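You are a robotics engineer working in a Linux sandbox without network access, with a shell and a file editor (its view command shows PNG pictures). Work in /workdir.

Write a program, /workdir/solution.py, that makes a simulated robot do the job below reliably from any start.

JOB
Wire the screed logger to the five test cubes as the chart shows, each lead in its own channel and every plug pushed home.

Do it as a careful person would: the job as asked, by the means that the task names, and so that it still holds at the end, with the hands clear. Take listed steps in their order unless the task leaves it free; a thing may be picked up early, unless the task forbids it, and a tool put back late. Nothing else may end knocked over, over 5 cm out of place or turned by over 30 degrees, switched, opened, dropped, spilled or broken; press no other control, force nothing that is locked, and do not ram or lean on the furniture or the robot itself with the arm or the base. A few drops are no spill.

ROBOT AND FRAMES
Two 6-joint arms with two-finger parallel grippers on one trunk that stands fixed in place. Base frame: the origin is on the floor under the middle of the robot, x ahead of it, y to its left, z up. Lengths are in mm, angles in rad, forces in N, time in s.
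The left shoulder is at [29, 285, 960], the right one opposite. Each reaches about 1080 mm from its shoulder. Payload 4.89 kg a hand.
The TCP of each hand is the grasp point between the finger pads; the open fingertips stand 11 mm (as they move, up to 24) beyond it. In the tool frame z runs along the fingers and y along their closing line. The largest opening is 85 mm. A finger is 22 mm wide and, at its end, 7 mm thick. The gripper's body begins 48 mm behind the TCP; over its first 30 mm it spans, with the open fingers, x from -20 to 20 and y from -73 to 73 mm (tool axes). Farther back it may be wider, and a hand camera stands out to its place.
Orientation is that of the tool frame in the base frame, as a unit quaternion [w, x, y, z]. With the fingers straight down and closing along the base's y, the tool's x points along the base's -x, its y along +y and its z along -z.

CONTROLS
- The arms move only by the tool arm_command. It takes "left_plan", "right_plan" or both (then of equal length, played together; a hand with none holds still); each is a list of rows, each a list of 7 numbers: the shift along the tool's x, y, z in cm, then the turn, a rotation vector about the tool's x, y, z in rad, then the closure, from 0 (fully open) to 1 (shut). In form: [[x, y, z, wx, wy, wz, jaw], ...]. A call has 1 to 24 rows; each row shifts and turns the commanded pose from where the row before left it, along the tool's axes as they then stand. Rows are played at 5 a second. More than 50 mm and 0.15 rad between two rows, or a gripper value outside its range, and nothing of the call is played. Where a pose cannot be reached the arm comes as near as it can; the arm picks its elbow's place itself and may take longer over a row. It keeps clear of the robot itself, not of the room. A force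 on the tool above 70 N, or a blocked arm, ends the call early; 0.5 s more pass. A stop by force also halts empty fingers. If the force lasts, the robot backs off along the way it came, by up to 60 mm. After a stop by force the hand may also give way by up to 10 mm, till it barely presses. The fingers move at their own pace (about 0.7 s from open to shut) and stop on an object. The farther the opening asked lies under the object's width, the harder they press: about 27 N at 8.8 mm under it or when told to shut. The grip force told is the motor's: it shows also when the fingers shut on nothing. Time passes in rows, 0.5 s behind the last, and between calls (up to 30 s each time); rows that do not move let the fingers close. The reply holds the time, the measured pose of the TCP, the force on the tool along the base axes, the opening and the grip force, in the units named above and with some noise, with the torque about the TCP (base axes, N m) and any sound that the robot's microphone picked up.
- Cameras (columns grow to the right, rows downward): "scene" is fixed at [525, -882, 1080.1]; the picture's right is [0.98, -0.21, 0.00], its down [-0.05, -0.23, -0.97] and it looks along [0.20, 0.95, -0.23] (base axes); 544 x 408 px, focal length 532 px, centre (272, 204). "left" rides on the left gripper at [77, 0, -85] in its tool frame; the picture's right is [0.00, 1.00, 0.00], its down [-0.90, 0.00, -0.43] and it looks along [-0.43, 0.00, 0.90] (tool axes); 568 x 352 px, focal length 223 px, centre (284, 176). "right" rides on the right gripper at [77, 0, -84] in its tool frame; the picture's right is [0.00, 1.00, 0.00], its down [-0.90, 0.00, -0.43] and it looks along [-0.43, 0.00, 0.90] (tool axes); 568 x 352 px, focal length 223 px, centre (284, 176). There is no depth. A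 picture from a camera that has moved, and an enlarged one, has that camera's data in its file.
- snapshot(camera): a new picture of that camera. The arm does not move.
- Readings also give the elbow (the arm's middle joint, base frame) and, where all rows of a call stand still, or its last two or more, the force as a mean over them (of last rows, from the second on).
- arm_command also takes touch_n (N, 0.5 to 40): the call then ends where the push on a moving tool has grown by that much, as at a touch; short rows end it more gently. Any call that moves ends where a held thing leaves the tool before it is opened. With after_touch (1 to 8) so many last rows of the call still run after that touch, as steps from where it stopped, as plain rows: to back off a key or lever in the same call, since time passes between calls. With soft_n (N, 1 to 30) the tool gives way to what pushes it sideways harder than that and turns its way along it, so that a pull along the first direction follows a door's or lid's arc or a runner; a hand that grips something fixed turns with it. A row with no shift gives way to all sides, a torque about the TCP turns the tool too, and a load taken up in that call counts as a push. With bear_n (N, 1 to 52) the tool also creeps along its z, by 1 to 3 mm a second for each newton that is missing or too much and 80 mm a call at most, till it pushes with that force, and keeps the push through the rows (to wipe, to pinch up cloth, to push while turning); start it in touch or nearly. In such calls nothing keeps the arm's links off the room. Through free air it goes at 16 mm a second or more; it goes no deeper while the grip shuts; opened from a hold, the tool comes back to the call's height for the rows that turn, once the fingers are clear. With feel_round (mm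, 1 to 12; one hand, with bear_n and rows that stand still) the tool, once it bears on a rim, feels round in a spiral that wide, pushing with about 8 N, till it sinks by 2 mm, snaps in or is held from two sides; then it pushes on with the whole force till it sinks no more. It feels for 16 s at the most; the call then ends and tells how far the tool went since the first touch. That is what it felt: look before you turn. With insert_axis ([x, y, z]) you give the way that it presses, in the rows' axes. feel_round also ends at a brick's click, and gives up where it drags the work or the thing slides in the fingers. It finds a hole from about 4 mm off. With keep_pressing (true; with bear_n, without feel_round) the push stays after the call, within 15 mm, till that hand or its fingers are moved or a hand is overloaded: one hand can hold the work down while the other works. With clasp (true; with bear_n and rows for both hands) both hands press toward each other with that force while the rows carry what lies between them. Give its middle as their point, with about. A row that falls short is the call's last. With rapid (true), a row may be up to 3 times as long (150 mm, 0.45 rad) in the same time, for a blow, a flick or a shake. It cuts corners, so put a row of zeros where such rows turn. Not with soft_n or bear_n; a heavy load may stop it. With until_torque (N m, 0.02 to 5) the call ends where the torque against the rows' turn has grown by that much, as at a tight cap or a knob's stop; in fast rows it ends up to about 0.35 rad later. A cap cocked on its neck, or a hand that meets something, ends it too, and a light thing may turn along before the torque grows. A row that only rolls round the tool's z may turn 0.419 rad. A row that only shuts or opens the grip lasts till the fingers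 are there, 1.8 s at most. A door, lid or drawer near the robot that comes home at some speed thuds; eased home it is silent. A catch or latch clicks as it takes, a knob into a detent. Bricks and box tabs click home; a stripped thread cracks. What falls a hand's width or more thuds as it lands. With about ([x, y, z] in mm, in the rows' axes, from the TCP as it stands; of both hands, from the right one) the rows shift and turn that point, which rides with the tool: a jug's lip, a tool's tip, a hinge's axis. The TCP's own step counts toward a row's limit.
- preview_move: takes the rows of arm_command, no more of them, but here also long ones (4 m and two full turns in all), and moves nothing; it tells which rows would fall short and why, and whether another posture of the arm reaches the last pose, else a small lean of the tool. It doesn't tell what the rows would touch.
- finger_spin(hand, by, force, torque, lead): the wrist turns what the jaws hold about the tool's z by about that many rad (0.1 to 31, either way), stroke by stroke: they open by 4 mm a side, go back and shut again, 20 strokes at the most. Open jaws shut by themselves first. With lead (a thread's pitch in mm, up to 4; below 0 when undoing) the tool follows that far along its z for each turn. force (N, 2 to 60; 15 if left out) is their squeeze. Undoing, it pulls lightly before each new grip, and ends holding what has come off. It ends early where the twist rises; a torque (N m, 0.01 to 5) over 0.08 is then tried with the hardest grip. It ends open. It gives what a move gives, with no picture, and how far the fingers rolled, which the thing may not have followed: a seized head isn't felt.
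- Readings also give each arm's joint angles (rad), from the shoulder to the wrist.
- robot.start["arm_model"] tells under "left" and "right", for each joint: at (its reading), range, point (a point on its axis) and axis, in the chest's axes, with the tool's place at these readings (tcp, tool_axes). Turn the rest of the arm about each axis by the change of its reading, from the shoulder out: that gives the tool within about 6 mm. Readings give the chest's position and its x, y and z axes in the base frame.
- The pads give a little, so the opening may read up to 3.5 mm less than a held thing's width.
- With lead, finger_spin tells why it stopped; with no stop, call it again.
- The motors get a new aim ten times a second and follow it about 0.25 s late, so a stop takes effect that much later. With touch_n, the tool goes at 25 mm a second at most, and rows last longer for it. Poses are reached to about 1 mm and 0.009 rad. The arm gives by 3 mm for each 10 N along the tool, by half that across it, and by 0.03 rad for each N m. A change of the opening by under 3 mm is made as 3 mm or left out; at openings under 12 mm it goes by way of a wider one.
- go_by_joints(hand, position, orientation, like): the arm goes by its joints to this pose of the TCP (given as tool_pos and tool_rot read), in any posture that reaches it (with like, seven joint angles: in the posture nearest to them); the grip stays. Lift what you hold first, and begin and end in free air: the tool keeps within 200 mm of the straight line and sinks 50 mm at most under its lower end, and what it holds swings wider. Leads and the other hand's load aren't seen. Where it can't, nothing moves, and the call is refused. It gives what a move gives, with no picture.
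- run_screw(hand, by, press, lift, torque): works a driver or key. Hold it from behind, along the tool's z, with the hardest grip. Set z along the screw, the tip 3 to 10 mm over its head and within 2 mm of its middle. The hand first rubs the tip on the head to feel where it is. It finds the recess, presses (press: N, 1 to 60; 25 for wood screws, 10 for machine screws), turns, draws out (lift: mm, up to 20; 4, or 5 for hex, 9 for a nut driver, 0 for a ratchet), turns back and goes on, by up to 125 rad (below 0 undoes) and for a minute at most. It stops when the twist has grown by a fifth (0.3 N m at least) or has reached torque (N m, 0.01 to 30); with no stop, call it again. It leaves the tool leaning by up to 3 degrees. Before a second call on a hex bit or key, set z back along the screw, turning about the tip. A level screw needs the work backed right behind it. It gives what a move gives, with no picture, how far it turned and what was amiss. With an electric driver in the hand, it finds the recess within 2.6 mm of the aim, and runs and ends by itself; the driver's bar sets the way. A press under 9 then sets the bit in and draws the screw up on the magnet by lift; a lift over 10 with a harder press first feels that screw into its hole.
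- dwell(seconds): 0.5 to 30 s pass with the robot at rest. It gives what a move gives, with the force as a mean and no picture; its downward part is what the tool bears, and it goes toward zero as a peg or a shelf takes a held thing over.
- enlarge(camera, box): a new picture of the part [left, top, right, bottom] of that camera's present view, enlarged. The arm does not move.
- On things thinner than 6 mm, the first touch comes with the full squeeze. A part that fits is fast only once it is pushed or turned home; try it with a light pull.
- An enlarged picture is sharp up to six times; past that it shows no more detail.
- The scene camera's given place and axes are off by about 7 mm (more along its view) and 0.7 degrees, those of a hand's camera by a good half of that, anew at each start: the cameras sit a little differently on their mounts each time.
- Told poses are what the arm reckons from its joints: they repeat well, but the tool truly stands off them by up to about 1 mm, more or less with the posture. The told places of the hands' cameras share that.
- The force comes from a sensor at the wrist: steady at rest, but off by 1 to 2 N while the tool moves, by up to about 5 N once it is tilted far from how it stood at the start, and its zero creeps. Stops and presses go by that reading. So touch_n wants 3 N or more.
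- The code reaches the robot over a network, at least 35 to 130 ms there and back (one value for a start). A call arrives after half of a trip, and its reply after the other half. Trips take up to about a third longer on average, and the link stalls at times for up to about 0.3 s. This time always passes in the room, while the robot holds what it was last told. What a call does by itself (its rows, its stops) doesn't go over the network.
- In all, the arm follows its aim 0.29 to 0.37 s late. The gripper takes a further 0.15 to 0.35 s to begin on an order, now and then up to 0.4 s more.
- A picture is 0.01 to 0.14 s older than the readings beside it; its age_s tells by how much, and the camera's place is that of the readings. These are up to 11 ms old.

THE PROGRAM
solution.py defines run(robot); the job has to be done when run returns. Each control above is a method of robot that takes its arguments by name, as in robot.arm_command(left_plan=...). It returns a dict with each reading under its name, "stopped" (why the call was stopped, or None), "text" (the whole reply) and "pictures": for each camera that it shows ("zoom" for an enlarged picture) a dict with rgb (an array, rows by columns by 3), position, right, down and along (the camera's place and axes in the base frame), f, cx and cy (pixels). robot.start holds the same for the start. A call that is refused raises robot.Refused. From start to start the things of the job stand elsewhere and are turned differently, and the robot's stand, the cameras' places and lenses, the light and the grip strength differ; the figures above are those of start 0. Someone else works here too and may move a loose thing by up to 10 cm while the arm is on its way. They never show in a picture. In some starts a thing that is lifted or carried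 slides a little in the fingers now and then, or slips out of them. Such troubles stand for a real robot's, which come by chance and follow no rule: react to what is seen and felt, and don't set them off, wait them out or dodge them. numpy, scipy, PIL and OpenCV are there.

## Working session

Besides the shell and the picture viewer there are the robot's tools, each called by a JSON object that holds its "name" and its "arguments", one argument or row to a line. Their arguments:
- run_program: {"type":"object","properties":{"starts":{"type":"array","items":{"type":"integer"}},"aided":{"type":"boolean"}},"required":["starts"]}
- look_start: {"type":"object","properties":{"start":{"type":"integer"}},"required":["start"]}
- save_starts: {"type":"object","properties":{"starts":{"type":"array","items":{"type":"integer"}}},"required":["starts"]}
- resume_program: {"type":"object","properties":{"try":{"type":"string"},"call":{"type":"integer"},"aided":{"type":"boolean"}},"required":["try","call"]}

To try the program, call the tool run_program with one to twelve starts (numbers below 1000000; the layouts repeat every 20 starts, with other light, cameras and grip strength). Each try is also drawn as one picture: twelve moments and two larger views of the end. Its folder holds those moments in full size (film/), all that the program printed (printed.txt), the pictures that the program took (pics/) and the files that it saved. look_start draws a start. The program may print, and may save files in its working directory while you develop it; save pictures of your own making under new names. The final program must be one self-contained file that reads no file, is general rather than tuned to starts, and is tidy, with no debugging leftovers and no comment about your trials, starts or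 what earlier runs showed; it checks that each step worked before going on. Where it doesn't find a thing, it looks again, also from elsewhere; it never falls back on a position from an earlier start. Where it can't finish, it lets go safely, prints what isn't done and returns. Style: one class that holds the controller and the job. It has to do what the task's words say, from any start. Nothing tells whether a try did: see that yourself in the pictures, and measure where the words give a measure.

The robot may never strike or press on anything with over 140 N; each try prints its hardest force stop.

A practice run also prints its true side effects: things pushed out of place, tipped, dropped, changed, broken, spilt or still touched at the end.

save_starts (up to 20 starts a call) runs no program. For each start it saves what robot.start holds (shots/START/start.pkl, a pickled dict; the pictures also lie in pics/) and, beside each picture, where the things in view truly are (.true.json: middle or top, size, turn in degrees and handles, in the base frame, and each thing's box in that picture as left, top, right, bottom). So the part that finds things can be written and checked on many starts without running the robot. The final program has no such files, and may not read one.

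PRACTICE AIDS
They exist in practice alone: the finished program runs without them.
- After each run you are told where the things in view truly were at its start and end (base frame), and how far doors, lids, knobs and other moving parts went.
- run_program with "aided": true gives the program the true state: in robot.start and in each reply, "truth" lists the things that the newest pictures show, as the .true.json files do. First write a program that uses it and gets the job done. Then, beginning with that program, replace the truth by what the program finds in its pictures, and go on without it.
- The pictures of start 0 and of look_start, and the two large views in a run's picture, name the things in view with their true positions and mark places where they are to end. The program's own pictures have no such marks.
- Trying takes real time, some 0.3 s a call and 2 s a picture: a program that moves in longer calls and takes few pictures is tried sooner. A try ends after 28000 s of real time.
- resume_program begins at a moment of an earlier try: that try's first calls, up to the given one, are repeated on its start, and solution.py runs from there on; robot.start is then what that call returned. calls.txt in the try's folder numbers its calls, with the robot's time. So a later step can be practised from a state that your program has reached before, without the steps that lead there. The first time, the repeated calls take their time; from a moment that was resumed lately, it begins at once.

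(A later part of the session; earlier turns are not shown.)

View /workdir/tmp/m.png

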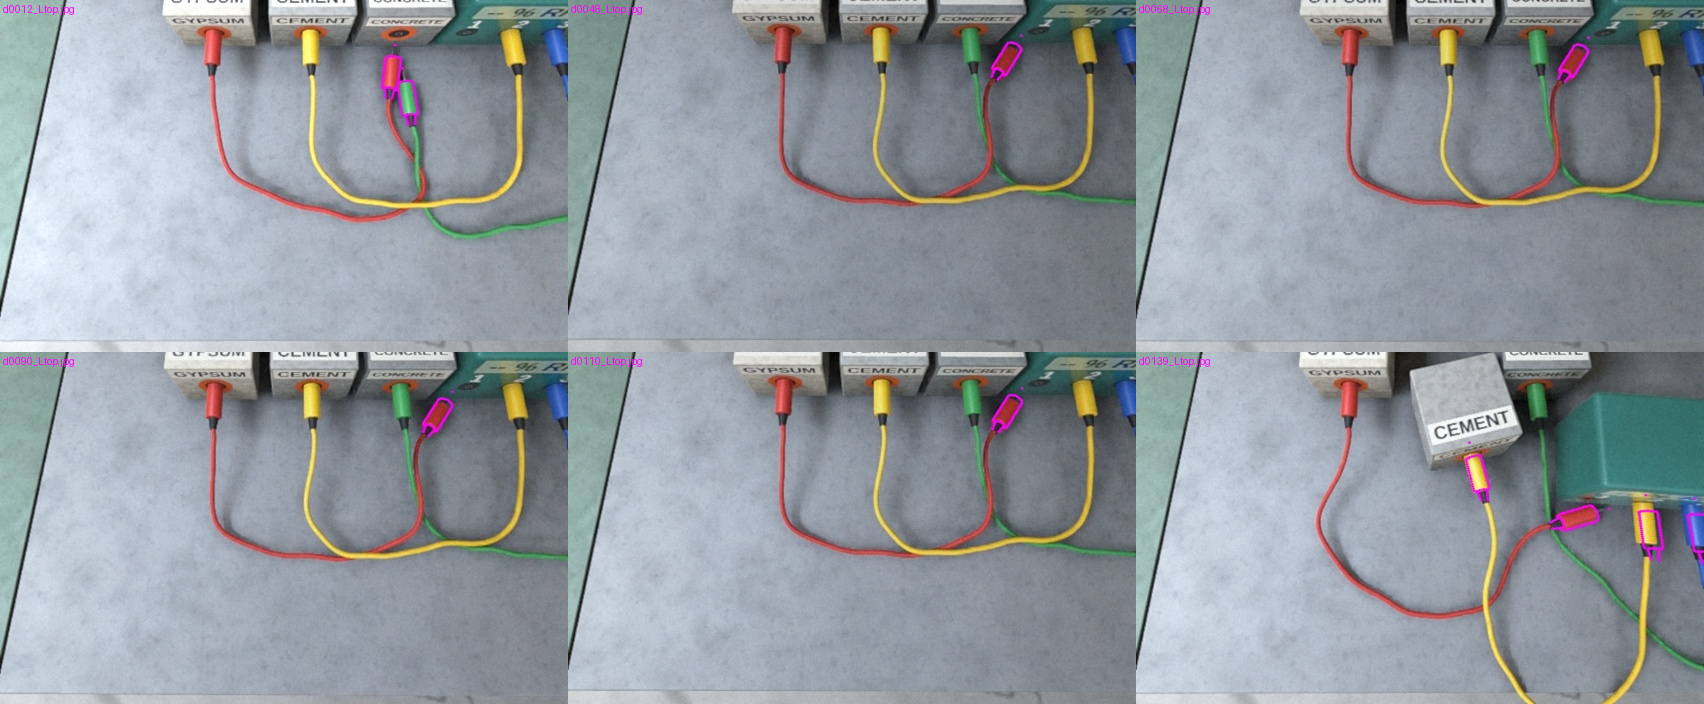

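```bash
cd /workdir && ls && wc -l src/*.py tmp/final039.py && ls runs | tail -8 && diff -r src tmp/src039 | head -150
```

```text
dev
pics
runs
shots
solution.py
src
start0
tmp
   164 src/a_geo.py
   248 src/b_sock.py
   182 src/c_plug.py
   114 src/d_cord.py
   741 src/e_job.py
  1442 tmp/final039.py
  2891 total
039_start418
039_start419
039_start52836
039_start640021
039_start77157
039_start913459
040_start52836
041_start52836
diff -r src/e_job.py tmp/src039/e_job.py
355,360d354
<     def grip_cost(self, socket):
<         return self.grip_for(socket.plug, self.view_over(socket.plug.pose)).cost
< 
<     def lifts(self, socket, other):
<         return lies_under(self.view_over(socket.plug.pose), self.bench, socket.plug, other.plug)
< 
363,366c357,360
<         lift or pass. Ends that cross go first, as a pull at the far ends would draw them together."""
<         plug, seat, partner = socket.plug, self.seat(socket), socket.partner
<         sides = plug.pose[1], seat[1], self.lead_end(partner)[1]
<         cost = 8 * self.grip_cost(socket) + 2 * (1 - plug.score)
---
>         lift or pass."""
>         plug, seat, view = socket.plug, self.seat(socket), self.view_over(socket.plug.pose)
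>         sides = plug.pose[1], seat[1], self.lead_end(socket.partner)[1]
>         cost = 8 * self.grip_for(plug, view).cost + 2 * (1 - plug.score)
368c362,363
<             cost += 3 * self.lifts(socket, other) + 2 * cover(self.cord_with(socket, seat), other.plug.pose)
---
>             cost += 3 * lies_under(view, self.bench, plug, other.plug)
>             cost += 2 * cover(self.cord_with(socket, seat), other.plug.pose)
370,372c365
<             if partner.plug:
<                 cost += 2.5 * max(self.lifts(partner, other), self.lifts(other, partner))
<         if partner.plug:
---
>         if socket.partner.plug:
389,390c382
<         way = np.linalg.norm(pose[:2] - socket.plug.pose[:2])
<         return cost + way / 150 + (way < 15)
---
>         return cost + np.linalg.norm(pose[:2] - socket.plug.pose[:2]) / 150
406,407c398
<             willing = other.shifts + 2 * other.setbacks < 2 and self.grip_cost(other) < 0.35
<             if willing and cover(cord, other.plug.pose) > 0.7:
---
>             if other.shifts < 2 and cover(cord, other.plug.pose) > 0.7:
647c638
<             self.snags.append(grip.centre)
---
>             self.snags.append(plug.pose[:3])
648a640
>         socket.shifts += 1
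651d642
<         socket.shifts, socket.setbacks = socket.shifts + 1, 0
```

```bash
cd /workdir && sed -n 1,420p src/e_job.py
```

```text
# ---------------------------------------------------------------- the job

class Wiring:
    """Moves the arms, looks through their cameras and wires the logger. A step that does not
    work raises RuntimeError, and the job then goes on from a new look at the bench."""

    def __init__(self, robot):
        self.robot = robot
        self.readings = robot.start
        self.openings = dict.fromkeys(SIDE, WIDEST)
        self.camera_errors = {hand: np.zeros(6) for hand in SIDE}
        self.cameras = {}
        for hand in SIDE:
            view, (place, axes) = self.view_of(hand, robot.start["pictures"][hand]), self.pose(hand)
            view.told_place, view.told_axes = (view.told_place - place) @ axes, axes.T @ view.told_axes
            self.cameras[hand] = view
        self.aims = {hand: self.pose(hand)[0] for hand in SIDE}
        self.held = None
        self.sounds = ""
        self.cubes, self.channels, self.sockets = [], [], []
        self.face = self.bench = self.pattern = None
        self.views, self.snags = [], []
        self.blind_rounds = 0

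    # ------------------------------------------------------------ moving

    def pose(self, hand):
        w, x, y, z = self.readings[f"{hand}_tool_rot"]
        return np.array(self.readings[f"{hand}_tool_pos"], float), Rotation.from_quat([x, y, z, w]).as_matrix()

    def rows(self, hand, poses, step, turn=0.12):
        """Rows that lead the tool along straight lines through the poses."""
        rows, place, axes = [], self.aims[hand], self.pose(hand)[1]
        for goal, goal_axes in poses:
            twist = Rotation.from_matrix(axes.T @ goal_axes).as_rotvec()
            count = int(max(np.linalg.norm(goal - place) / step, np.linalg.norm(twist) / turn)) + 1
            for done in range(count):
                shift = (goal - place) @ axes @ Rotation.from_rotvec(twist * done / count).as_matrix()
                rows.append([*(shift / count / 10).tolist(), *(twist / count).tolist(), self.closure(hand)])
            place, axes = goal, goal_axes
        return rows

    def closure(self, hand):
        return float(1 - self.openings[hand] / WIDEST)

    def play(self, hand, rows, **limits):
        """Play the rows; tells whether a touch ended them."""
        for first in range(0, len(rows), 24):
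            self.readings = self.robot.arm_command(**{f"{hand}_plan": rows[first:first + 24]}, **limits)
            self.sounds += " ".join(line for line in self.readings["text"].splitlines() if line.startswith("heard"))
            stop = self.readings["stopped"]
            if stop:
                self.aims[hand] = self.pose(hand)[0]
            if stop and limits and "as much as was asked" in stop:
                return True
            if stop:
                raise RuntimeError(f"the {hand} hand was stopped ({stop})")
        return False

    def move(self, hand, *poses, step=40, **limits):
        """Go through the poses and come to rest; tells whether a touch ended the move. The arm
        stops a little off its aim each time, so the aim is kept apart from the measured place."""
        if self.play(hand, self.rows(hand, poses, step) + [[0.0] * 6 + [self.closure(hand)]], **limits):
            return True
        miss = self.pose(hand)[0] - poses[-1][0]
        self.aims[hand] = poses[-1][0] + miss * (0.4 if np.linalg.norm(miss) < 2.5 else 1.0)
        return False

    def shift(self, hand, by, step, **limits):
        return self.move(hand, (self.aims[hand] + by, self.pose(hand)[1]), step=step, **limits)

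    def travel(self, hand, place, axes):
        """Go to a pose by a way that leads over everything on the bench."""
        (start, start_axes), poses = self.pose(hand), []
        floor = self.bench + TRAVEL_HEIGHT
        if start[2] < floor:
            poses.append((start + start_axes[:, 2] * (floor - start[2]) / start_axes[2, 2], start_axes))
        if place[2] < floor:
            poses.append((place + axes[:, 2] * (floor - place[2]) / axes[2, 2], axes))
        self.move(hand, *poses, (place, axes))

    def park(self, hand):
        place = np.array([560.0, 420.0 * SIDE[hand], 1020.0])
        if np.linalg.norm(self.pose(hand)[0] - place) > 30:
            self.travel(hand, place, hand_axes(0.0, 0.2))

    def take_turn(self, hand):
        """Make room for a hand by parking the other one."""
        for other in SIDE.keys() - {hand}:
            self.park(other)
        return hand

    def set_opening(self, hand, opening):
        self.openings[hand] = opening
        self.play(hand, [[0.0] * 6 + [self.closure(hand)]] * 2)
        return self.readings[f"{hand}_opening"]

    def reaches(self, hand, *poses):
        rows = self.rows(hand, poses, np.inf, np.inf)
        return "would fall short" not in self.robot.preview_move(**{f"{hand}_plan": rows})["text"]

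    # ------------------------------------------------------------ looking

    def view_of(self, hand, picture):
        axes = np.stack([picture[key] for key in ("right", "down", "along")], axis=1)
        view = SimpleNamespace(hand=hand, rgb=np.asarray(picture["rgb"], np.float32), f=picture["f"],
                               centre=np.array([picture["cx"], picture["cy"]]) - 0.5, shades=None, smooth=None,
                               told_place=np.array(picture["position"], float),
                               told_axes=Rotation.from_matrix(axes).as_matrix())
        mount(view, self.camera_errors[hand])
        return view

    def look(self, hand, points=None, margin=0.0):
        """A new picture; with points, one that is enlarged to them and a margin in mm."""
        if points is None:
            return self.view_of(hand, self.robot.snapshot(camera=hand)["pictures"][hand])
        camera, (place, axes) = SimpleNamespace(**vars(self.cameras[hand])), self.pose(hand)
        camera.told_place, camera.told_axes = place + axes @ camera.told_place, axes @ camera.told_axes
        mount(camera, self.camera_errors[hand])
        points = np.reshape(points, (-1, 3))
        pixels, size = project(camera, points), np.array(camera.rgb.shape[1::-1])
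        extent = np.ptp(pixels, axis=0) + 2 * margin / pixel_size(camera, points.mean(axis=0))
        half = size * np.clip(np.max(extent / size), 1 / 6, 1) / 2
        middle = np.clip((pixels.min(axis=0) + pixels.max(axis=0)) / 2, half, size - half)
        box = np.round(np.r_[middle - half, middle + half]).astype(int).tolist()
        return self.view_of(hand, self.robot.enlarge(camera=hand, box=box)["pictures"]["zoom"])

    def aim_camera(self, hand, place, axes):
        """Bring the camera to a place, with the tool's axes as given and the fingers out of the way."""
        self.travel(self.take_turn(hand), place - axes @ CAMERA_PLACE, axes)
        self.set_opening(hand, WIDEST)

    @staticmethod
    def hand_near(place):
        return "left" if place[1] > 0 else "right"

    # ------------------------------------------------------------ getting to know the bench

    def find_sockets(self):
        """Rough places of the cubes' sockets and then the channels, each from left to right."""
        for ahead, aside, height in ((620, 230, 1020), (560, 180, 1060), (660, 300, 1040), (520, 260, 980)):
            views = []
            for hand, side in SIDE.items():
                self.move(hand, (np.array([ahead, side * aside, height], float), hand_axes(0.0, 0.52)))
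                views.append(self.look(hand))
            collars = pair_collars(*views)
            if len(collars) != 5:
                continue
            matches = [match_socket(view, np.median(collars, axis=0), 0.0, "channels", (300, 15), 1.0)
                       for view in views]
            if min(score for _, score in matches) > 0.5:
                middle = cross_rays([(view, point) for view, (point, _) in zip(views, matches)])
                return np.r_[collars, middle + np.outer(np.arange(2, -3, -1), [0, CHANNEL_PITCH, 0])], views
        raise RuntimeError("the sockets were not found")

    def calibrate(self):
        """Look at the sockets from many sides, to learn their places and how the cameras sit."""
        points, views = self.find_sockets()
        self.bench = np.median(points[:, 2]) - SOCKET_HEIGHT
        middle = points[7]
        for hand, side in SIDE.items():
            self.take_turn(hand)
            aside = np.clip(side * middle[1] + 90, 40, 200)
            for back, out, up, yaw, tilt, roll in CALIBRATION_VIEWS:
                place = np.array([middle[0] - back, side * (aside + out), middle[2] + up])
                self.travel(hand, place, hand_axes(side * yaw, tilt, roll))
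                self.set_opening(hand, WIDEST)
                views.append(self.look(hand))
        for search in (14, 4):
            sights = []
            for view, (index, point) in itertools.product(views, enumerate(points)):
                found, score = match_socket(view, point, 0.0, "collar" if index < 5 else "disc", search)
                if score > 0.8:
                    sights.append((view, index, project(view, found)))
            self.camera_errors, points, misfit = adjust_cameras(sights, points)
            for view in views:
                mount(view, self.camera_errors[view.hand])
        if misfit > 1.5 or len(sights) < 40:
            raise RuntimeError("the views of the sockets do not agree")
        self.face, self.bench = np.median(points[:, 0]), np.median(points[:, 2]) - SOCKET_HEIGHT
        sockets = [SimpleNamespace(kind="cube" if index < 5 else "channel", place=point, yaw=0.0, colour=None,
                                   label=None, partner=None, plug=None, state="empty", gap=0.0, gap_limit=FAR_GAP,
                                   doubted=False, shifts=0, drags=0, pushes=0, setbacks=0)
                   for index, point in enumerate(points)]
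        self.cubes, self.channels, self.pattern = sockets[:5], sockets[5:], None

    def inspect_cube(self, cube):
        """Measure a cube's place and turn. Its label, once read, tells it from its neighbours."""
        hand = self.hand_near(cube.place)
        for offset, margin in (([-170, 0, 170], 48), ([-190, 30, 170], 70), ([-240, -30, 240], 150)):
            self.aim_camera(hand, cube.place + offset, hand_axes(0.0, 0.38))
            for place, yaw, label in cubes_near(self.look(hand, cube.place, margin), cube.place, margin - 40):
                if cube.label is None or label[0] @ cube.label[0] > 0.6:
                    cube.place, cube.yaw, cube.label = place, yaw, label
                    return
        raise RuntimeError("a cube was not found")

    def inspect_logger(self, middle):
        """Learn the logger's lettering, or measure by it where the logger has got to."""
        hand = self.hand_near(middle.place)
        for offset, margin in (([-170, 0, 190], 70), ([-240, 30, 260], 150)):
            self.aim_camera(hand, middle.place + offset, hand_axes(0.0, 0.38))
            view = self.look(hand, middle.place + 20 * UP, margin)
            if self.pattern is None:
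                self.pattern = lettering(view, middle.place, middle.yaw)
                return
            place, yaw, score = find_lettering(view, self.pattern, middle.place)
            if score > 0.6:
                for index, channel in enumerate(self.channels):
                    channel.place, channel.yaw = place + (2 - index) * CHANNEL_PITCH * frame(yaw)[:, 1], yaw
                return
        raise RuntimeError("the logger was not found")

    def settle(self, socket):
        """See where a socket's cube, or the logger, stands and slide it back against the batten if
        it is off it, so that it stays put under the push of a plug."""
        socket.doubted = False
        if socket.kind == "cube":
            middle, inspect, askew = socket, self.inspect_cube, 0.035
        else:
            middle, inspect, askew = self.channels[2], self.inspect_logger, 0.015
        inspect(middle)
        hand, axes = self.hand_near(middle.place), hand_axes(0.0, 0.45)
        for _ in range(5):
            if abs(middle.yaw) < askew and middle.place[0] > self.face - 2:
                return
            start = middle.place - axes @ [-FINGER_HALF_WIDTH, 0, FINGER_REACH] - [16, 0, 2]
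            self.openings[self.take_turn(hand)] = 31.0
            self.travel(hand, start + 40 * UP, axes)
            if self.move(hand, (start, axes), touch_n=5):
                raise RuntimeError(f"something is in the way before a {socket.kind}")
            self.shift(hand, [self.face + 20 - middle.place[0], 0, 0], 2, touch_n=16)
            self.shift(hand, [-12, 0, 0], 10)
            inspect(middle)

    def learn_chart(self):
        """Read the chart and give each socket the colour of its lead."""
        logger = self.channels[2].place
        hand = self.hand_near(logger)
        for offset, tilt in (([-130, 0, 420], 0.62), ([-170, 90, 360], 0.75), ([-170, -90, 360], 0.75),
                             ([-260, 0, 480], 0.7)):
            self.aim_camera(hand, logger + offset, hand_axes(0.0, tilt))
            view = self.look(hand)
            bars = chart_bars(view)
            if bars is None:
                continue
            ends = np.array(list(bars.values()))
            pixels = np.concatenate([ends[:, 0], ends[:, 0] + 2.15 * (ends[:, 1] - ends[:, 0])])
            chart = read_chart(self.look(hand, view.place + 400 * ray(view, pixels), 60))
            order = chart and match_words([name for _, name in chart], [cube.label for cube in self.cubes])
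            if order:
                for channel, (colour, _), index in zip(self.channels, chart, order):
                    cube = self.cubes[index]
                    channel.colour, channel.partner, cube.colour, cube.partner = colour, cube, colour, channel
                self.sockets = self.cubes + self.channels
                return
        raise RuntimeError("the chart could not be read")

    # ------------------------------------------------------------ taking stock

    def look_over_bench(self, attempt):
        """Views from above of the strip of bench before the sockets; each attempt has its own."""
        sides = [socket.place[1] for socket in self.sockets]
        low, high = min(sides) - 140, max(sides) + 140
        self.views = []
        for hand, side in SIDE.items():
            middle = (low + high) / 2 + side * (high - low) / 4
            wider = 60 * min(attempt, 2)
            strip = lattice([self.face - 245 - wider, self.face], middle + np.array([-215 - wider, 215 + wider]),
                            [self.bench])
            camera = np.array([self.face - 125, middle + (0, 45, -45)[attempt % 3], self.bench + 335 + wider])
            self.aim_camera(hand, camera, hand_axes(0.0, -0.12))
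            self.views.append(self.look(hand, strip))
            self.park(hand)

    def view_over(self, place):
        return min(self.views, key=lambda view: abs(view.place[1] - place[1]))

    @staticmethod
    def seat(socket, gap=0.0):
        """The pose of a plug in a socket, with a gap between its barrel and the face."""
        return level(socket.place - (BARREL_END + gap) * frame(socket.yaw)[:, 0], socket.yaw)

    def check_socket(self, socket, view, limit):
        """Whether the socket's plug is "home" or stands "proud" beyond a limit, or the socket is "empty"."""
        home = self.seat(socket)
        fits = [fit_plug([view], socket.colour, self.seat(socket, gap), home, [20, 2, 0.2, 0.05, 0.02, 0.01],
                         (2.5, 2.0, 1.5)) for gap in (0, 4, 8, 12)]
        pose, met = max(fits, key=lambda fit: fit[1])
        if plug_likeness(view, self.bench, socket.colour, pose[None])[0] < max(0.25, 0.95 - met):
            return "empty"
        socket.gap = (home - pose)[:3] @ frame(socket.yaw)[:, 0]
        return "home" if socket.gap < limit else "proud"

    def check_sockets(self):
        """Look closely at each socket that the views do not show as it is thought to be. They err
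        alike each time, so they also show where a plug has crept out since it was last seen."""
        for socket in self.sockets:
            if self.check_socket(socket, self.view_over(socket.place), socket.gap_limit) != socket.state:
                self.attempt(self.settle, socket)
                hand = self.hand_near(socket.place)
                self.aim_camera(hand, socket.place + [-110, 0, 190], hand_axes(0.0, 0.2))
                view = self.look(hand, socket.place - [22, 0, 0], 38)
                socket.state = self.check_socket(socket, view, NEAR_GAP)
                socket.gap_limit = FAR_GAP if socket.state == "home" else -np.inf
            elif socket.state == "home":
                socket.gap_limit = min(socket.gap_limit, socket.gap + CREEP)

    def find_loose_plugs(self):
        """Give each empty socket the plug on the bench that is meant for it, so that no lead crosses itself."""
        for channel in self.channels:
            ends = sorted((channel, channel.partner), key=lambda socket: socket.place[1])
            free = [socket for socket in ends if socket.state == "empty"]
            taken = [self.seat(socket)[:3] for socket in ends if socket.state != "empty"]
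            found = []
            for view in self.views if free else ():
                images = [at_height(view, project(view, place), self.bench + PLUG_RADIUS) for place in taken]
                found += find_plugs(view, self.bench, channel.colour, lambda place: place[0] < self.face - 8
                                    and all(np.linalg.norm(place - image) > 24 for image in images))
            for plug in found:
                plug.score -= 0.04 * self.snags_at(plug.pose)
            plugs = sorted(distinct_plugs(found)[:len(free)], key=lambda plug: plug.pose[1])
            if len(plugs) < len(free):
                free.sort(key=lambda socket: sum(abs(socket.place[1] - plug.pose[1]) for plug in plugs))
            channel.plug = channel.partner.plug = None
            for socket, plug in zip(free, plugs):
                socket.plug, plug.cord = plug, follow_cord(self.view_over(plug.pose), self.bench, plug)

    def snags_at(self, pose):
        """How often a plug could not be found or got hold of near a pose."""
        return sum(np.linalg.norm(place - pose[:3]) < 15 for place in self.snags)

    def grip_for(self, plug, view):
        others = [socket.plug for socket in self.sockets if socket.plug and socket.plug is not plug]
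        seats = [self.seat(socket) for socket in self.sockets if socket.state != "empty"]
        return best_grip(view, self.bench, self.face, plug, others, seats, self.snags)

    # ------------------------------------------------------------ choosing the next move

    def lead_end(self, socket):
        """Where the plug for a socket is now."""
        return socket.plug.pose if socket.plug else self.seat(socket)

    def other_loose(self, socket):
        """The sockets of the other leads whose plugs lie on the bench."""
        return [other for other in self.sockets if other.plug and other.colour != socket.colour]

    def spread(self, socket, pose):
        """How far apart a lead's ends are with the socket's plug at a pose; below 0 they cross."""
        return (pose[1] - self.lead_end(socket.partner)[1]) * np.sign(socket.place[1] - socket.partner.place[1])

    def cord_with(self, socket, pose):
        return cord_shape(pose, self.lead_end(socket.partner))

    def grip_cost(self, socket):
        return self.grip_for(socket.plug, self.view_over(socket.plug.pose)).cost

    def lifts(self, socket, other):
        return lies_under(self.view_over(socket.plug.pose), self.bench, socket.plug, other.plug)

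    def move_cost(self, socket):
        """How awkward it is to fill a socket next: for its own plug, and for those that its cord will
        lift or pass. Ends that cross go first, as a pull at the far ends would draw them together."""
        plug, seat, partner = socket.plug, self.seat(socket), socket.partner
        sides = plug.pose[1], seat[1], self.lead_end(partner)[1]
        cost = 8 * self.grip_cost(socket) + 2 * (1 - plug.score)
        for other in self.other_loose(socket):
            cost += 3 * self.lifts(socket, other) + 2 * cover(self.cord_with(socket, seat), other.plug.pose)
            cost += (min(sides) < other.plug.pose[1] < max(sides)) * (1.5 if other.partner.plug else 0.4)
            if partner.plug:
                cost += 2.5 * max(self.lifts(partner, other), self.lifts(other, partner))
        if partner.plug:
            cost += 0.3 + 12 * (self.spread(socket, seat) < LEAST_SPREAD)
        return cost + socket.setbacks + abs(seat[1] - plug.pose[1]) / 500

    def spot_cost(self, socket, pose):
        """How bad a pose is for a socket's plug to wait in, given the cords there are and will be."""
        cost = 20 * clutter(self.view_over(pose), self.bench, pose, socket.colour) + self.snags_at(pose)
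        for channel in self.channels:
            ends = channel, channel.partner
            if channel.colour != socket.colour:
                cost += 0.7 * cover(cord_shape(*map(self.seat, ends)), pose)
                cost += 3 * any(not end.plug for end in ends) * cover(cord_shape(*map(self.lead_end, ends)), pose)
        for other in self.other_loose(socket):
            cost += 1.5 * cover(self.cord_with(socket, pose), other.plug.pose)
            cost += 3 * cover(pose[None, :2], other.plug.pose, 48)
        spread = self.spread(socket, pose)
        cost += max(LEAST_SPREAD - spread, 0) / 4 + max(spread - 200, 0) / 20
        way = np.linalg.norm(pose[:2] - socket.plug.pose[:2])
        return cost + way / 150 + (way < 15)

    def best_spot(self, socket, cord=None):
        """Where a socket's plug should wait, clear of a coming cord, with the cost of that spot."""
        places = lattice(self.face - np.array([70, 85, 100, 125]), socket.plug.pose[1] + span(-132, 132, 6),
                         [self.bench + PLUG_RADIUS])
        sides = [other.place[1] for other in self.sockets]
        spots = [level(place) for place in places if min(sides) - 140 < place[1] < max(sides) + 110]
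        costs = [self.spot_cost(socket, spot) + (0 if cord is None else 5 * cover(cord, spot)) for spot in spots]
        return spots[np.argmin(costs)], min(costs)

    def next_move(self):
        """A socket whose plug is to be moved, and the spot to which it must give way, if it must."""
        socket = min((socket for socket in self.sockets if socket.plug), key=self.move_cost)
        cord = self.cord_with(socket, self.seat(socket))
        for other in self.other_loose(socket):
            willing = other.shifts + 2 * other.setbacks < 2 and self.grip_cost(other) < 0.35
            if willing and cover(cord, other.plug.pose) > 0.7:
                spot, cost = self.best_spot(other, cord)
                if cost < 3.0:
                    return other, spot
        return socket, None

    def choose_hand(self, start, goal):
        """Park both hands, and choose one, with its tilt, that reaches grips at both poses."""
        for hand in SIDE:
            self.park(hand)
        hands = sorted(SIDE, key=lambda hand: -SIDE[hand] * (start[1] + 2 * goal[1]))
        for tilt, hand in itertools.product(GRIP_TILTS, hands):
            if self.reaches(hand, *(grip_pose(pose, tilt, back) for pose in (start, goal) for back in (45, 0))):
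                return hand, tilt
```

```bash
cd /workdir && sed -n 420,745p src/e_job.py
```

```text
                return hand, tilt
        raise RuntimeError("no hand reaches far enough")

    # ------------------------------------------------------------ handling a plug

    def measure_plug(self, hand, plug, tilt):
        """Measure a plug in close-ups from straight above and from behind, which leave the hand over
        it. Gives the grip to take."""
        axes = grip_pose(plug.pose, tilt)[1]
        self.aim_camera(hand, plug.pose[:3] - 200 * axes[:, 2], axes)
        above = self.look(hand, plug.pose[:3], 54)
        found = find_plugs(above, self.bench, plug.colour, lambda place: np.linalg.norm(place - plug.pose[:3]) < 25)
        if not found:
            raise RuntimeError(f"the {plug.colour} plug is not where it was seen")
        pose = min(found, key=lambda other: np.linalg.norm(other.pose - plug.pose) / 50 - other.score).pose
        plug.pose, _ = fit_plug([above], plug.colour, pose, pose, [20, 20, 2, 0.5, 0.05, 0.03])
        grip = self.grip_for(plug, above)
        self.openings[hand] = BARREL_GRIP.opening
        self.travel(hand, *grip_pose(plug.pose, tilt, 70))
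        behind = self.look(hand, plug.pose[:3], 30)
        fits = []
        for rise in (0, 3, 6, 10):
            place = at_height(above, project(above, plug.pose[:3]), self.bench + PLUG_RADIUS + rise)
            fits.append(fit_plug([above, behind], plug.colour, np.r_[place, plug.pose[3:]], plug.pose,
                                 [20, 20, 5, 0.5, 0.1, 0.03]))
        pose, met = max(fits, key=lambda fit: fit[1])
        if met > 0.45:
            plug.pose = pose
        elif not self.snags_at(plug.pose):
            raise RuntimeError(f"the {plug.colour} plug cannot be made out")
        if plug.pose[2] > self.bench + SOCKET_HEIGHT - 11 and plug.pose[0] > self.face - 25:
            raise RuntimeError(f"the {plug.colour} plug is stuck beside its socket")
        return grip

    def take_hold(self, hand, pose, tilt, grip):
        """Lower the fingers on both sides of a plug, down to the bench, and shut them on it."""
        place, axes = grip_pose(pose, tilt, 0, grip)
        down = axes[:, 2]
        if grip.opening != self.openings[hand]:
            self.set_opening(hand, grip.opening + 10)
            self.openings[hand] = grip.opening
        if self.move(hand, (place - 45 * down, axes), (place - 18 * down, axes), step=10, touch_n=5):
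            raise RuntimeError("the fingers met something on the way down")
        self.move(hand, (place - 16 * down, axes))
        for force in (3.5, 8):
            touched = self.move(hand, (place + 2.5 * down, axes), step=1.5, touch_n=force)
            if (place - self.pose(hand)[0]) @ down < 4.8:
                break
        else:
            self.set_opening(hand, grip.opening + 16)
            self.shift(hand, -45 * down, 15)
            raise RuntimeError("the fingers came down on something, and have spread to push it aside")
        if touched:
            self.shift(hand, -0.8 * down, 1)
        least, most = (grip.width - 1.2, grip.width + 1.2) if grip.firm else (NOTHING_HELD, grip.width + 2.5)
        if not least < self.set_opening(hand, 0.0) < most:
            raise RuntimeError("the fingers did not close on the plug alone")
        place, axes = self.pose(hand)
        self.held = SimpleNamespace(hand=hand, offset=(pose[:3] - place) @ axes * [1, 0, 1],
                                    axis=unit(frame(*pose[3:5])[:, 0] @ axes * [1, 0, 1]))

    def pick_up(self, hand, pose, tilt, grip):
        """Grip a plug, raise it a little and, where need be, back its pin out from under a cord."""
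        self.take_hold(hand, pose, tilt, grip)
        start = self.held_pose()
        raised = start[:3] + 6 * UP
        self.move(hand, self.holding(raised, start[3]), step=6, touch_n=12)
        if grip.back_out:
            self.tow(self.holding(raised - 28 * frame(start[3])[:, 0], start[3]))

    def drag_out(self, socket, grip):
        """Draw a socket's plug some way along by its cord, if that promises more than the grip on the
        plug and there is bench enough behind it. Tells whether that was done."""
        plug = socket.plug
        stretch = best_stretch(self.view_over(plug.pose), self.bench, plug)
        if stretch.cost + 0.15 * socket.drags > grip.cost or plug.pose[0] < self.face - 170:
            return False
        socket.drags += 1
        way = unit(unit((stretch.pose - plug.pose)[:3] * [1, 1, 0]) - frame(stretch.pose[3])[:, 0])
        pose = level(stretch.pose, wrap(2 * stretch.pose[3]) / 2)
        hand, tilt = self.choose_hand(pose, pose)
        self.openings[hand] = stretch.opening
        self.travel(hand, *grip_pose(pose, tilt, 50, stretch))
        self.take_hold(hand, pose, tilt, stretch)
        self.tow(*(self.holding(pose[:3] + 6 * UP + length * way, pose[3]) for length in (0, 55)))
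        self.lay_down()
        return True

    def held_pose(self):
        place, axes = self.pose(self.held.hand)
        return np.r_[place + axes @ self.held.offset, heading(axes @ self.held.axis), 1.0]

    def holding(self, place, yaw):
        """The tool's pose that has the held plug level at a place."""
        axes = frame(yaw) @ frame(*self.held_pose()[3:5]).T @ self.pose(self.held.hand)[1]
        return place - axes @ self.held.offset, axes

    def tow(self, *poses):
        """Move the held plug through tool poses, and go a little way back if a cord pulls at it."""
        hand, start = self.held.hand, self.aims[self.held.hand]
        if self.move(hand, *poses, step=10, touch_n=TUG):
            back = (start - self.aims[hand]) * [1, 1, 0]
            self.shift(hand, back * 18 / max(np.linalg.norm(back), 18), 5)
            raise RuntimeError("the lead is caught")

    def carry(self, goal, yaw):
        """Take the held plug to a place. The longer the way, the higher its cord is lifted over the others."""
        start = self.held_pose()
        height = self.bench + CARRY_HEIGHT + min(0.15 * abs(goal[1] - start[1]), 35)
        first, last = (np.r_[min(place[0], self.face - PIN_END - 12), place[1], height] for place in (start, goal))
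        self.tow(self.holding(first, start[3]), self.holding(last, yaw), self.holding(goal, yaw))

    def let_go(self, hand):
        """Open the fingers and draw them up; they spread wide to shed a cord that clings to them."""
        self.held, up = None, -self.pose(hand)[1][:, 2]
        self.set_opening(hand, max(self.openings[hand], BARREL_GRIP.opening + 2))
        self.shift(hand, 45 * up, 15)
        if self.shift(hand, 50 * up, 10, touch_n=3.5):
            self.set_opening(hand, WIDEST)

    def lay_down(self):
        """Put the held plug on the bench, clear of the sockets."""
        hand, pose = self.held.hand, self.held_pose()
        if self.readings[f"{hand}_opening"] > NOTHING_HELD:
            if pose[0] > self.face - 65:
                self.shift(hand, [self.face - 75 - pose[0], 0, 0], 5, touch_n=TUG)
            self.shift(hand, (self.bench + PLUG_RADIUS - 3 - pose[2]) * UP, 3, touch_n=3.5)
        self.let_go(hand)

    # ------------------------------------------------------------ putting a plug in

    def sight_held(self, colour, other):
        """Look how the plug sits in the fingers; the view also takes in another point."""
        hand, prior = self.held.hand, self.held_pose()
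        if abs(self.readings[f"{hand}_opening"] - 2 * PLUG_RADIUS) > 2:
            raise RuntimeError("the plug has left the fingers")
        ahead = frame(*prior[3:5])[:, 0]
        view = self.look(hand, [prior[:3] + BOOT[0][0] * ahead, other], 6)
        spread = [4, 2, 2, 0.02, 0.08, 0.02]
        pose, met = fit_plug([view], colour, prior, prior, spread, gripped=True)
        if met < 0.75:
            starts = [prior + np.r_[slide * ahead, 0, pitch, 0]
                      for slide, pitch in lattice(span(-12, 12, 4), span(-0.4, 0.4, 0.2))]
            fits = [fit_plug([view], colour, start, start, spread, gripped=True) for start in starts]
            pose, met = max([(pose, met + 0.03)] + fits, key=lambda fit: fit[1])
        if met < 0.45:
            raise RuntimeError("the plug cannot be made out in the fingers")
        place, axes = self.pose(hand)
        self.held.offset, self.held.axis = (pose[:3] - place) @ axes, frame(*pose[3:5])[:, 0] @ axes
        return view

    def find_hole(self, socket):
        """Rest the pin on the face under the socket, where a picture shows the way from one to
        the other free of any error in depth. Gives the plug's place with the pin at the hole."""
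        hand, ahead = self.held.hand, frame(socket.yaw)[:, 0]
        under = socket.place - PIN_END * ahead - FEEL_DROP * UP
        self.move(hand, self.holding(under - 7 * ahead, socket.yaw), step=4, touch_n=4)
        if not self.move(hand, self.holding(under + 8 * ahead, socket.yaw), step=0.8, touch_n=3):
            raise RuntimeError("the pin did not meet the face")
        view = self.sight_held(socket.colour, socket.place + 4 * UP)
        pose = self.held_pose()
        tip = plug_points(pose, [PIN_END, 0, 0])
        guess = socket.place + ahead * ((tip - socket.place) @ ahead)
        hole, score = match_socket(view, guess, socket.yaw, "rim", 6, 0.1)
        if score < 0.4:
            raise RuntimeError("the socket cannot be made out")
        return pose[:3] + hole - tip + RIM_HEIGHT * UP

    def enter(self, socket):
        """Bring the held plug's pin into its socket; gives the way that is left to go."""
        hand, ahead = self.held.hand, frame(socket.yaw)[:, 0]
        self.carry(socket.place - (PIN_END + 14) * ahead - FEEL_DROP * UP, socket.yaw)
        self.sight_held(socket.colour, socket.place)
        for _ in range(3):
            mouth = self.find_hole(socket)
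            self.shift(hand, -3 * ahead, 3)
            axes = self.pose(hand)[1]
            place = mouth - axes @ self.held.offset
            self.move(hand, (place - 2 * ahead, axes), step=4)
            self.move(hand, (place + 5.5 * ahead, axes), step=0.8, touch_n=10)
            if (self.pose(hand)[0] - place) @ ahead > 2.5:
                return PIN_END - BARREL_END - (self.aims[hand] - place) @ ahead
            self.shift(hand, -5 * ahead, 3)
        raise RuntimeError("the pin did not go in")

    def press(self, hand, ahead, way):
        """Push the held plug on until it bears on the face, the harder if it is not heard to snap in."""
        for length in (way + 1.5, 2.5, 2.5, 2.5):
            self.shift(hand, length * ahead, 1.5, touch_n=HARDEST_PUSH)
            push = -np.dot(self.readings[f"{hand}_ft_force"], ahead)
            if push > (FIRM_PUSH if "snap" in self.sounds else HARDEST_PUSH):
                break
        self.shift(hand, -PUSH_GIVE * push * ahead, 3)

    def push_home(self, socket, way):
        """Push the held plug home and let go. One that does not snap in, and does not hold against a
        light pull, is drawn out again."""
        hand, ahead = self.held.hand, frame(socket.yaw)[:, 0]
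        self.sounds = ""
        self.press(hand, ahead, way)
        socket.doubted = "snap" not in self.sounds
        if socket.doubted:
            if not self.shift(hand, -24 * ahead, 1.2, touch_n=3.5):
                socket.state = "empty"
                raise RuntimeError(f"the {socket.colour} plug did not snap in")
            self.press(hand, ahead, 0.0)
        socket.state, socket.gap_limit = "home", FAR_GAP
        self.let_go(hand)

    def move_plug(self, socket, spot):
        """Plug a socket's plug in. With a spot, or where no firm grip can be had, lay it there or
        somewhere else in the open."""
        plug, grip = socket.plug, None
        try:
            hand, tilt = self.choose_hand(plug.pose, self.seat(socket, -8) if spot is None else spot)
            grip = self.measure_plug(hand, plug, tilt)
            if self.drag_out(socket, grip):
                return
            self.pick_up(hand, plug.pose, tilt, grip)
        except RuntimeError:
            self.snags.append(grip.centre if grip else plug.pose[:3])
            raise
        if spot is None and grip.firm:
            socket.doubted = True
            self.push_home(socket, self.enter(socket))
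            return
        if spot is None:
            self.snags.append(grip.centre)
            spot, _ = self.best_spot(socket)
        self.carry(spot[:3] + 12 * UP, spot[3])
        self.lay_down()
        socket.shifts, socket.setbacks = socket.shifts + 1, 0

    def push_again(self, socket):
        """Take hold of a plug that stands proud and push it home."""
        socket.pushes += 1
        pose = self.seat(socket, socket.gap)
        hand, tilt = self.choose_hand(pose, self.seat(socket, -8))
        self.openings[hand], socket.doubted = BARREL_GRIP.opening, True
        self.travel(hand, *grip_pose(pose, tilt, 50))
        self.take_hold(hand, pose, tilt, BARREL_GRIP)
        self.push_home(socket, socket.gap)

    # ------------------------------------------------------------ the whole job

    def get_clear(self):
        """Let go safely of whatever is held and park both hands."""
        if self.held:
            self.lay_down()
        for hand in SIDE:
            if self.openings[hand] < BARREL_GRIP.opening:
                self.let_go(hand)
            if self.bench is not None:
                self.park(hand)
        return True

    def prepare(self):
        self.calibrate()
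        for socket in self.cubes + self.channels[:1]:
            self.settle(socket)
        self.learn_chart()

    def work(self):
        """Take stock and make one move; tells whether nothing is left to do. A plug that stands only a
        little proud waits till the last, as its cord may be tugged again."""
        if not self.sockets:
            self.prepare()
        for socket in self.sockets:
            if socket.doubted:
                self.settle(socket)
        self.look_over_bench(self.blind_rounds)
        self.check_sockets()
        proud = [socket for socket in self.sockets if socket.state == "proud" and socket.pushes < MOST_PUSHES]
        if not proud and all(socket.state != "empty" for socket in self.sockets):
            return True
        self.find_loose_plugs()
        loose = any(socket.plug for socket in self.sockets)
        proud = [socket for socket in proud if not loose or socket.gap > 4 and socket.pushes < MOST_PUSHES / 2]
        if not proud and not loose:
            self.blind_rounds += 1
            raise RuntimeError("no loose plug was found")
        self.blind_rounds = 0
        socket, spot = (min(proud, key=lambda socket: socket.pushes), None) if proud else self.next_move()
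        try:
            if proud:
                self.push_again(socket)
            else:
                self.move_plug(socket, spot)
        except RuntimeError:
            socket.setbacks += 1
            raise
        return False

    def attempt(self, step, *arguments):
        """Carry out a step and give its result, or None after a setback."""
        try:
            return step(*arguments)
        except (RuntimeError, self.robot.Refused) as setback:
            self.report(f"Setback: {setback}.")
            return None

    @staticmethod
    def report(text):
        print(text)

    def run(self):
        for _ in range(MOST_ROUNDS):
            done = self.attempt(self.work)
            for _ in range(3):
                if self.attempt(self.get_clear) is not None:
                    break
            if done or self.blind_rounds > 5:
                break
        if not self.sockets:
            self.report("Not done: no lead is plugged in, as the sockets or the chart could not be made out.")
        for socket in self.sockets:
            if socket.state != "home":
                self.report(f"Not done: the {socket.colour} lead is not home in its {socket.kind}.")


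def run(robot):
    Wiring(robot).run()
```

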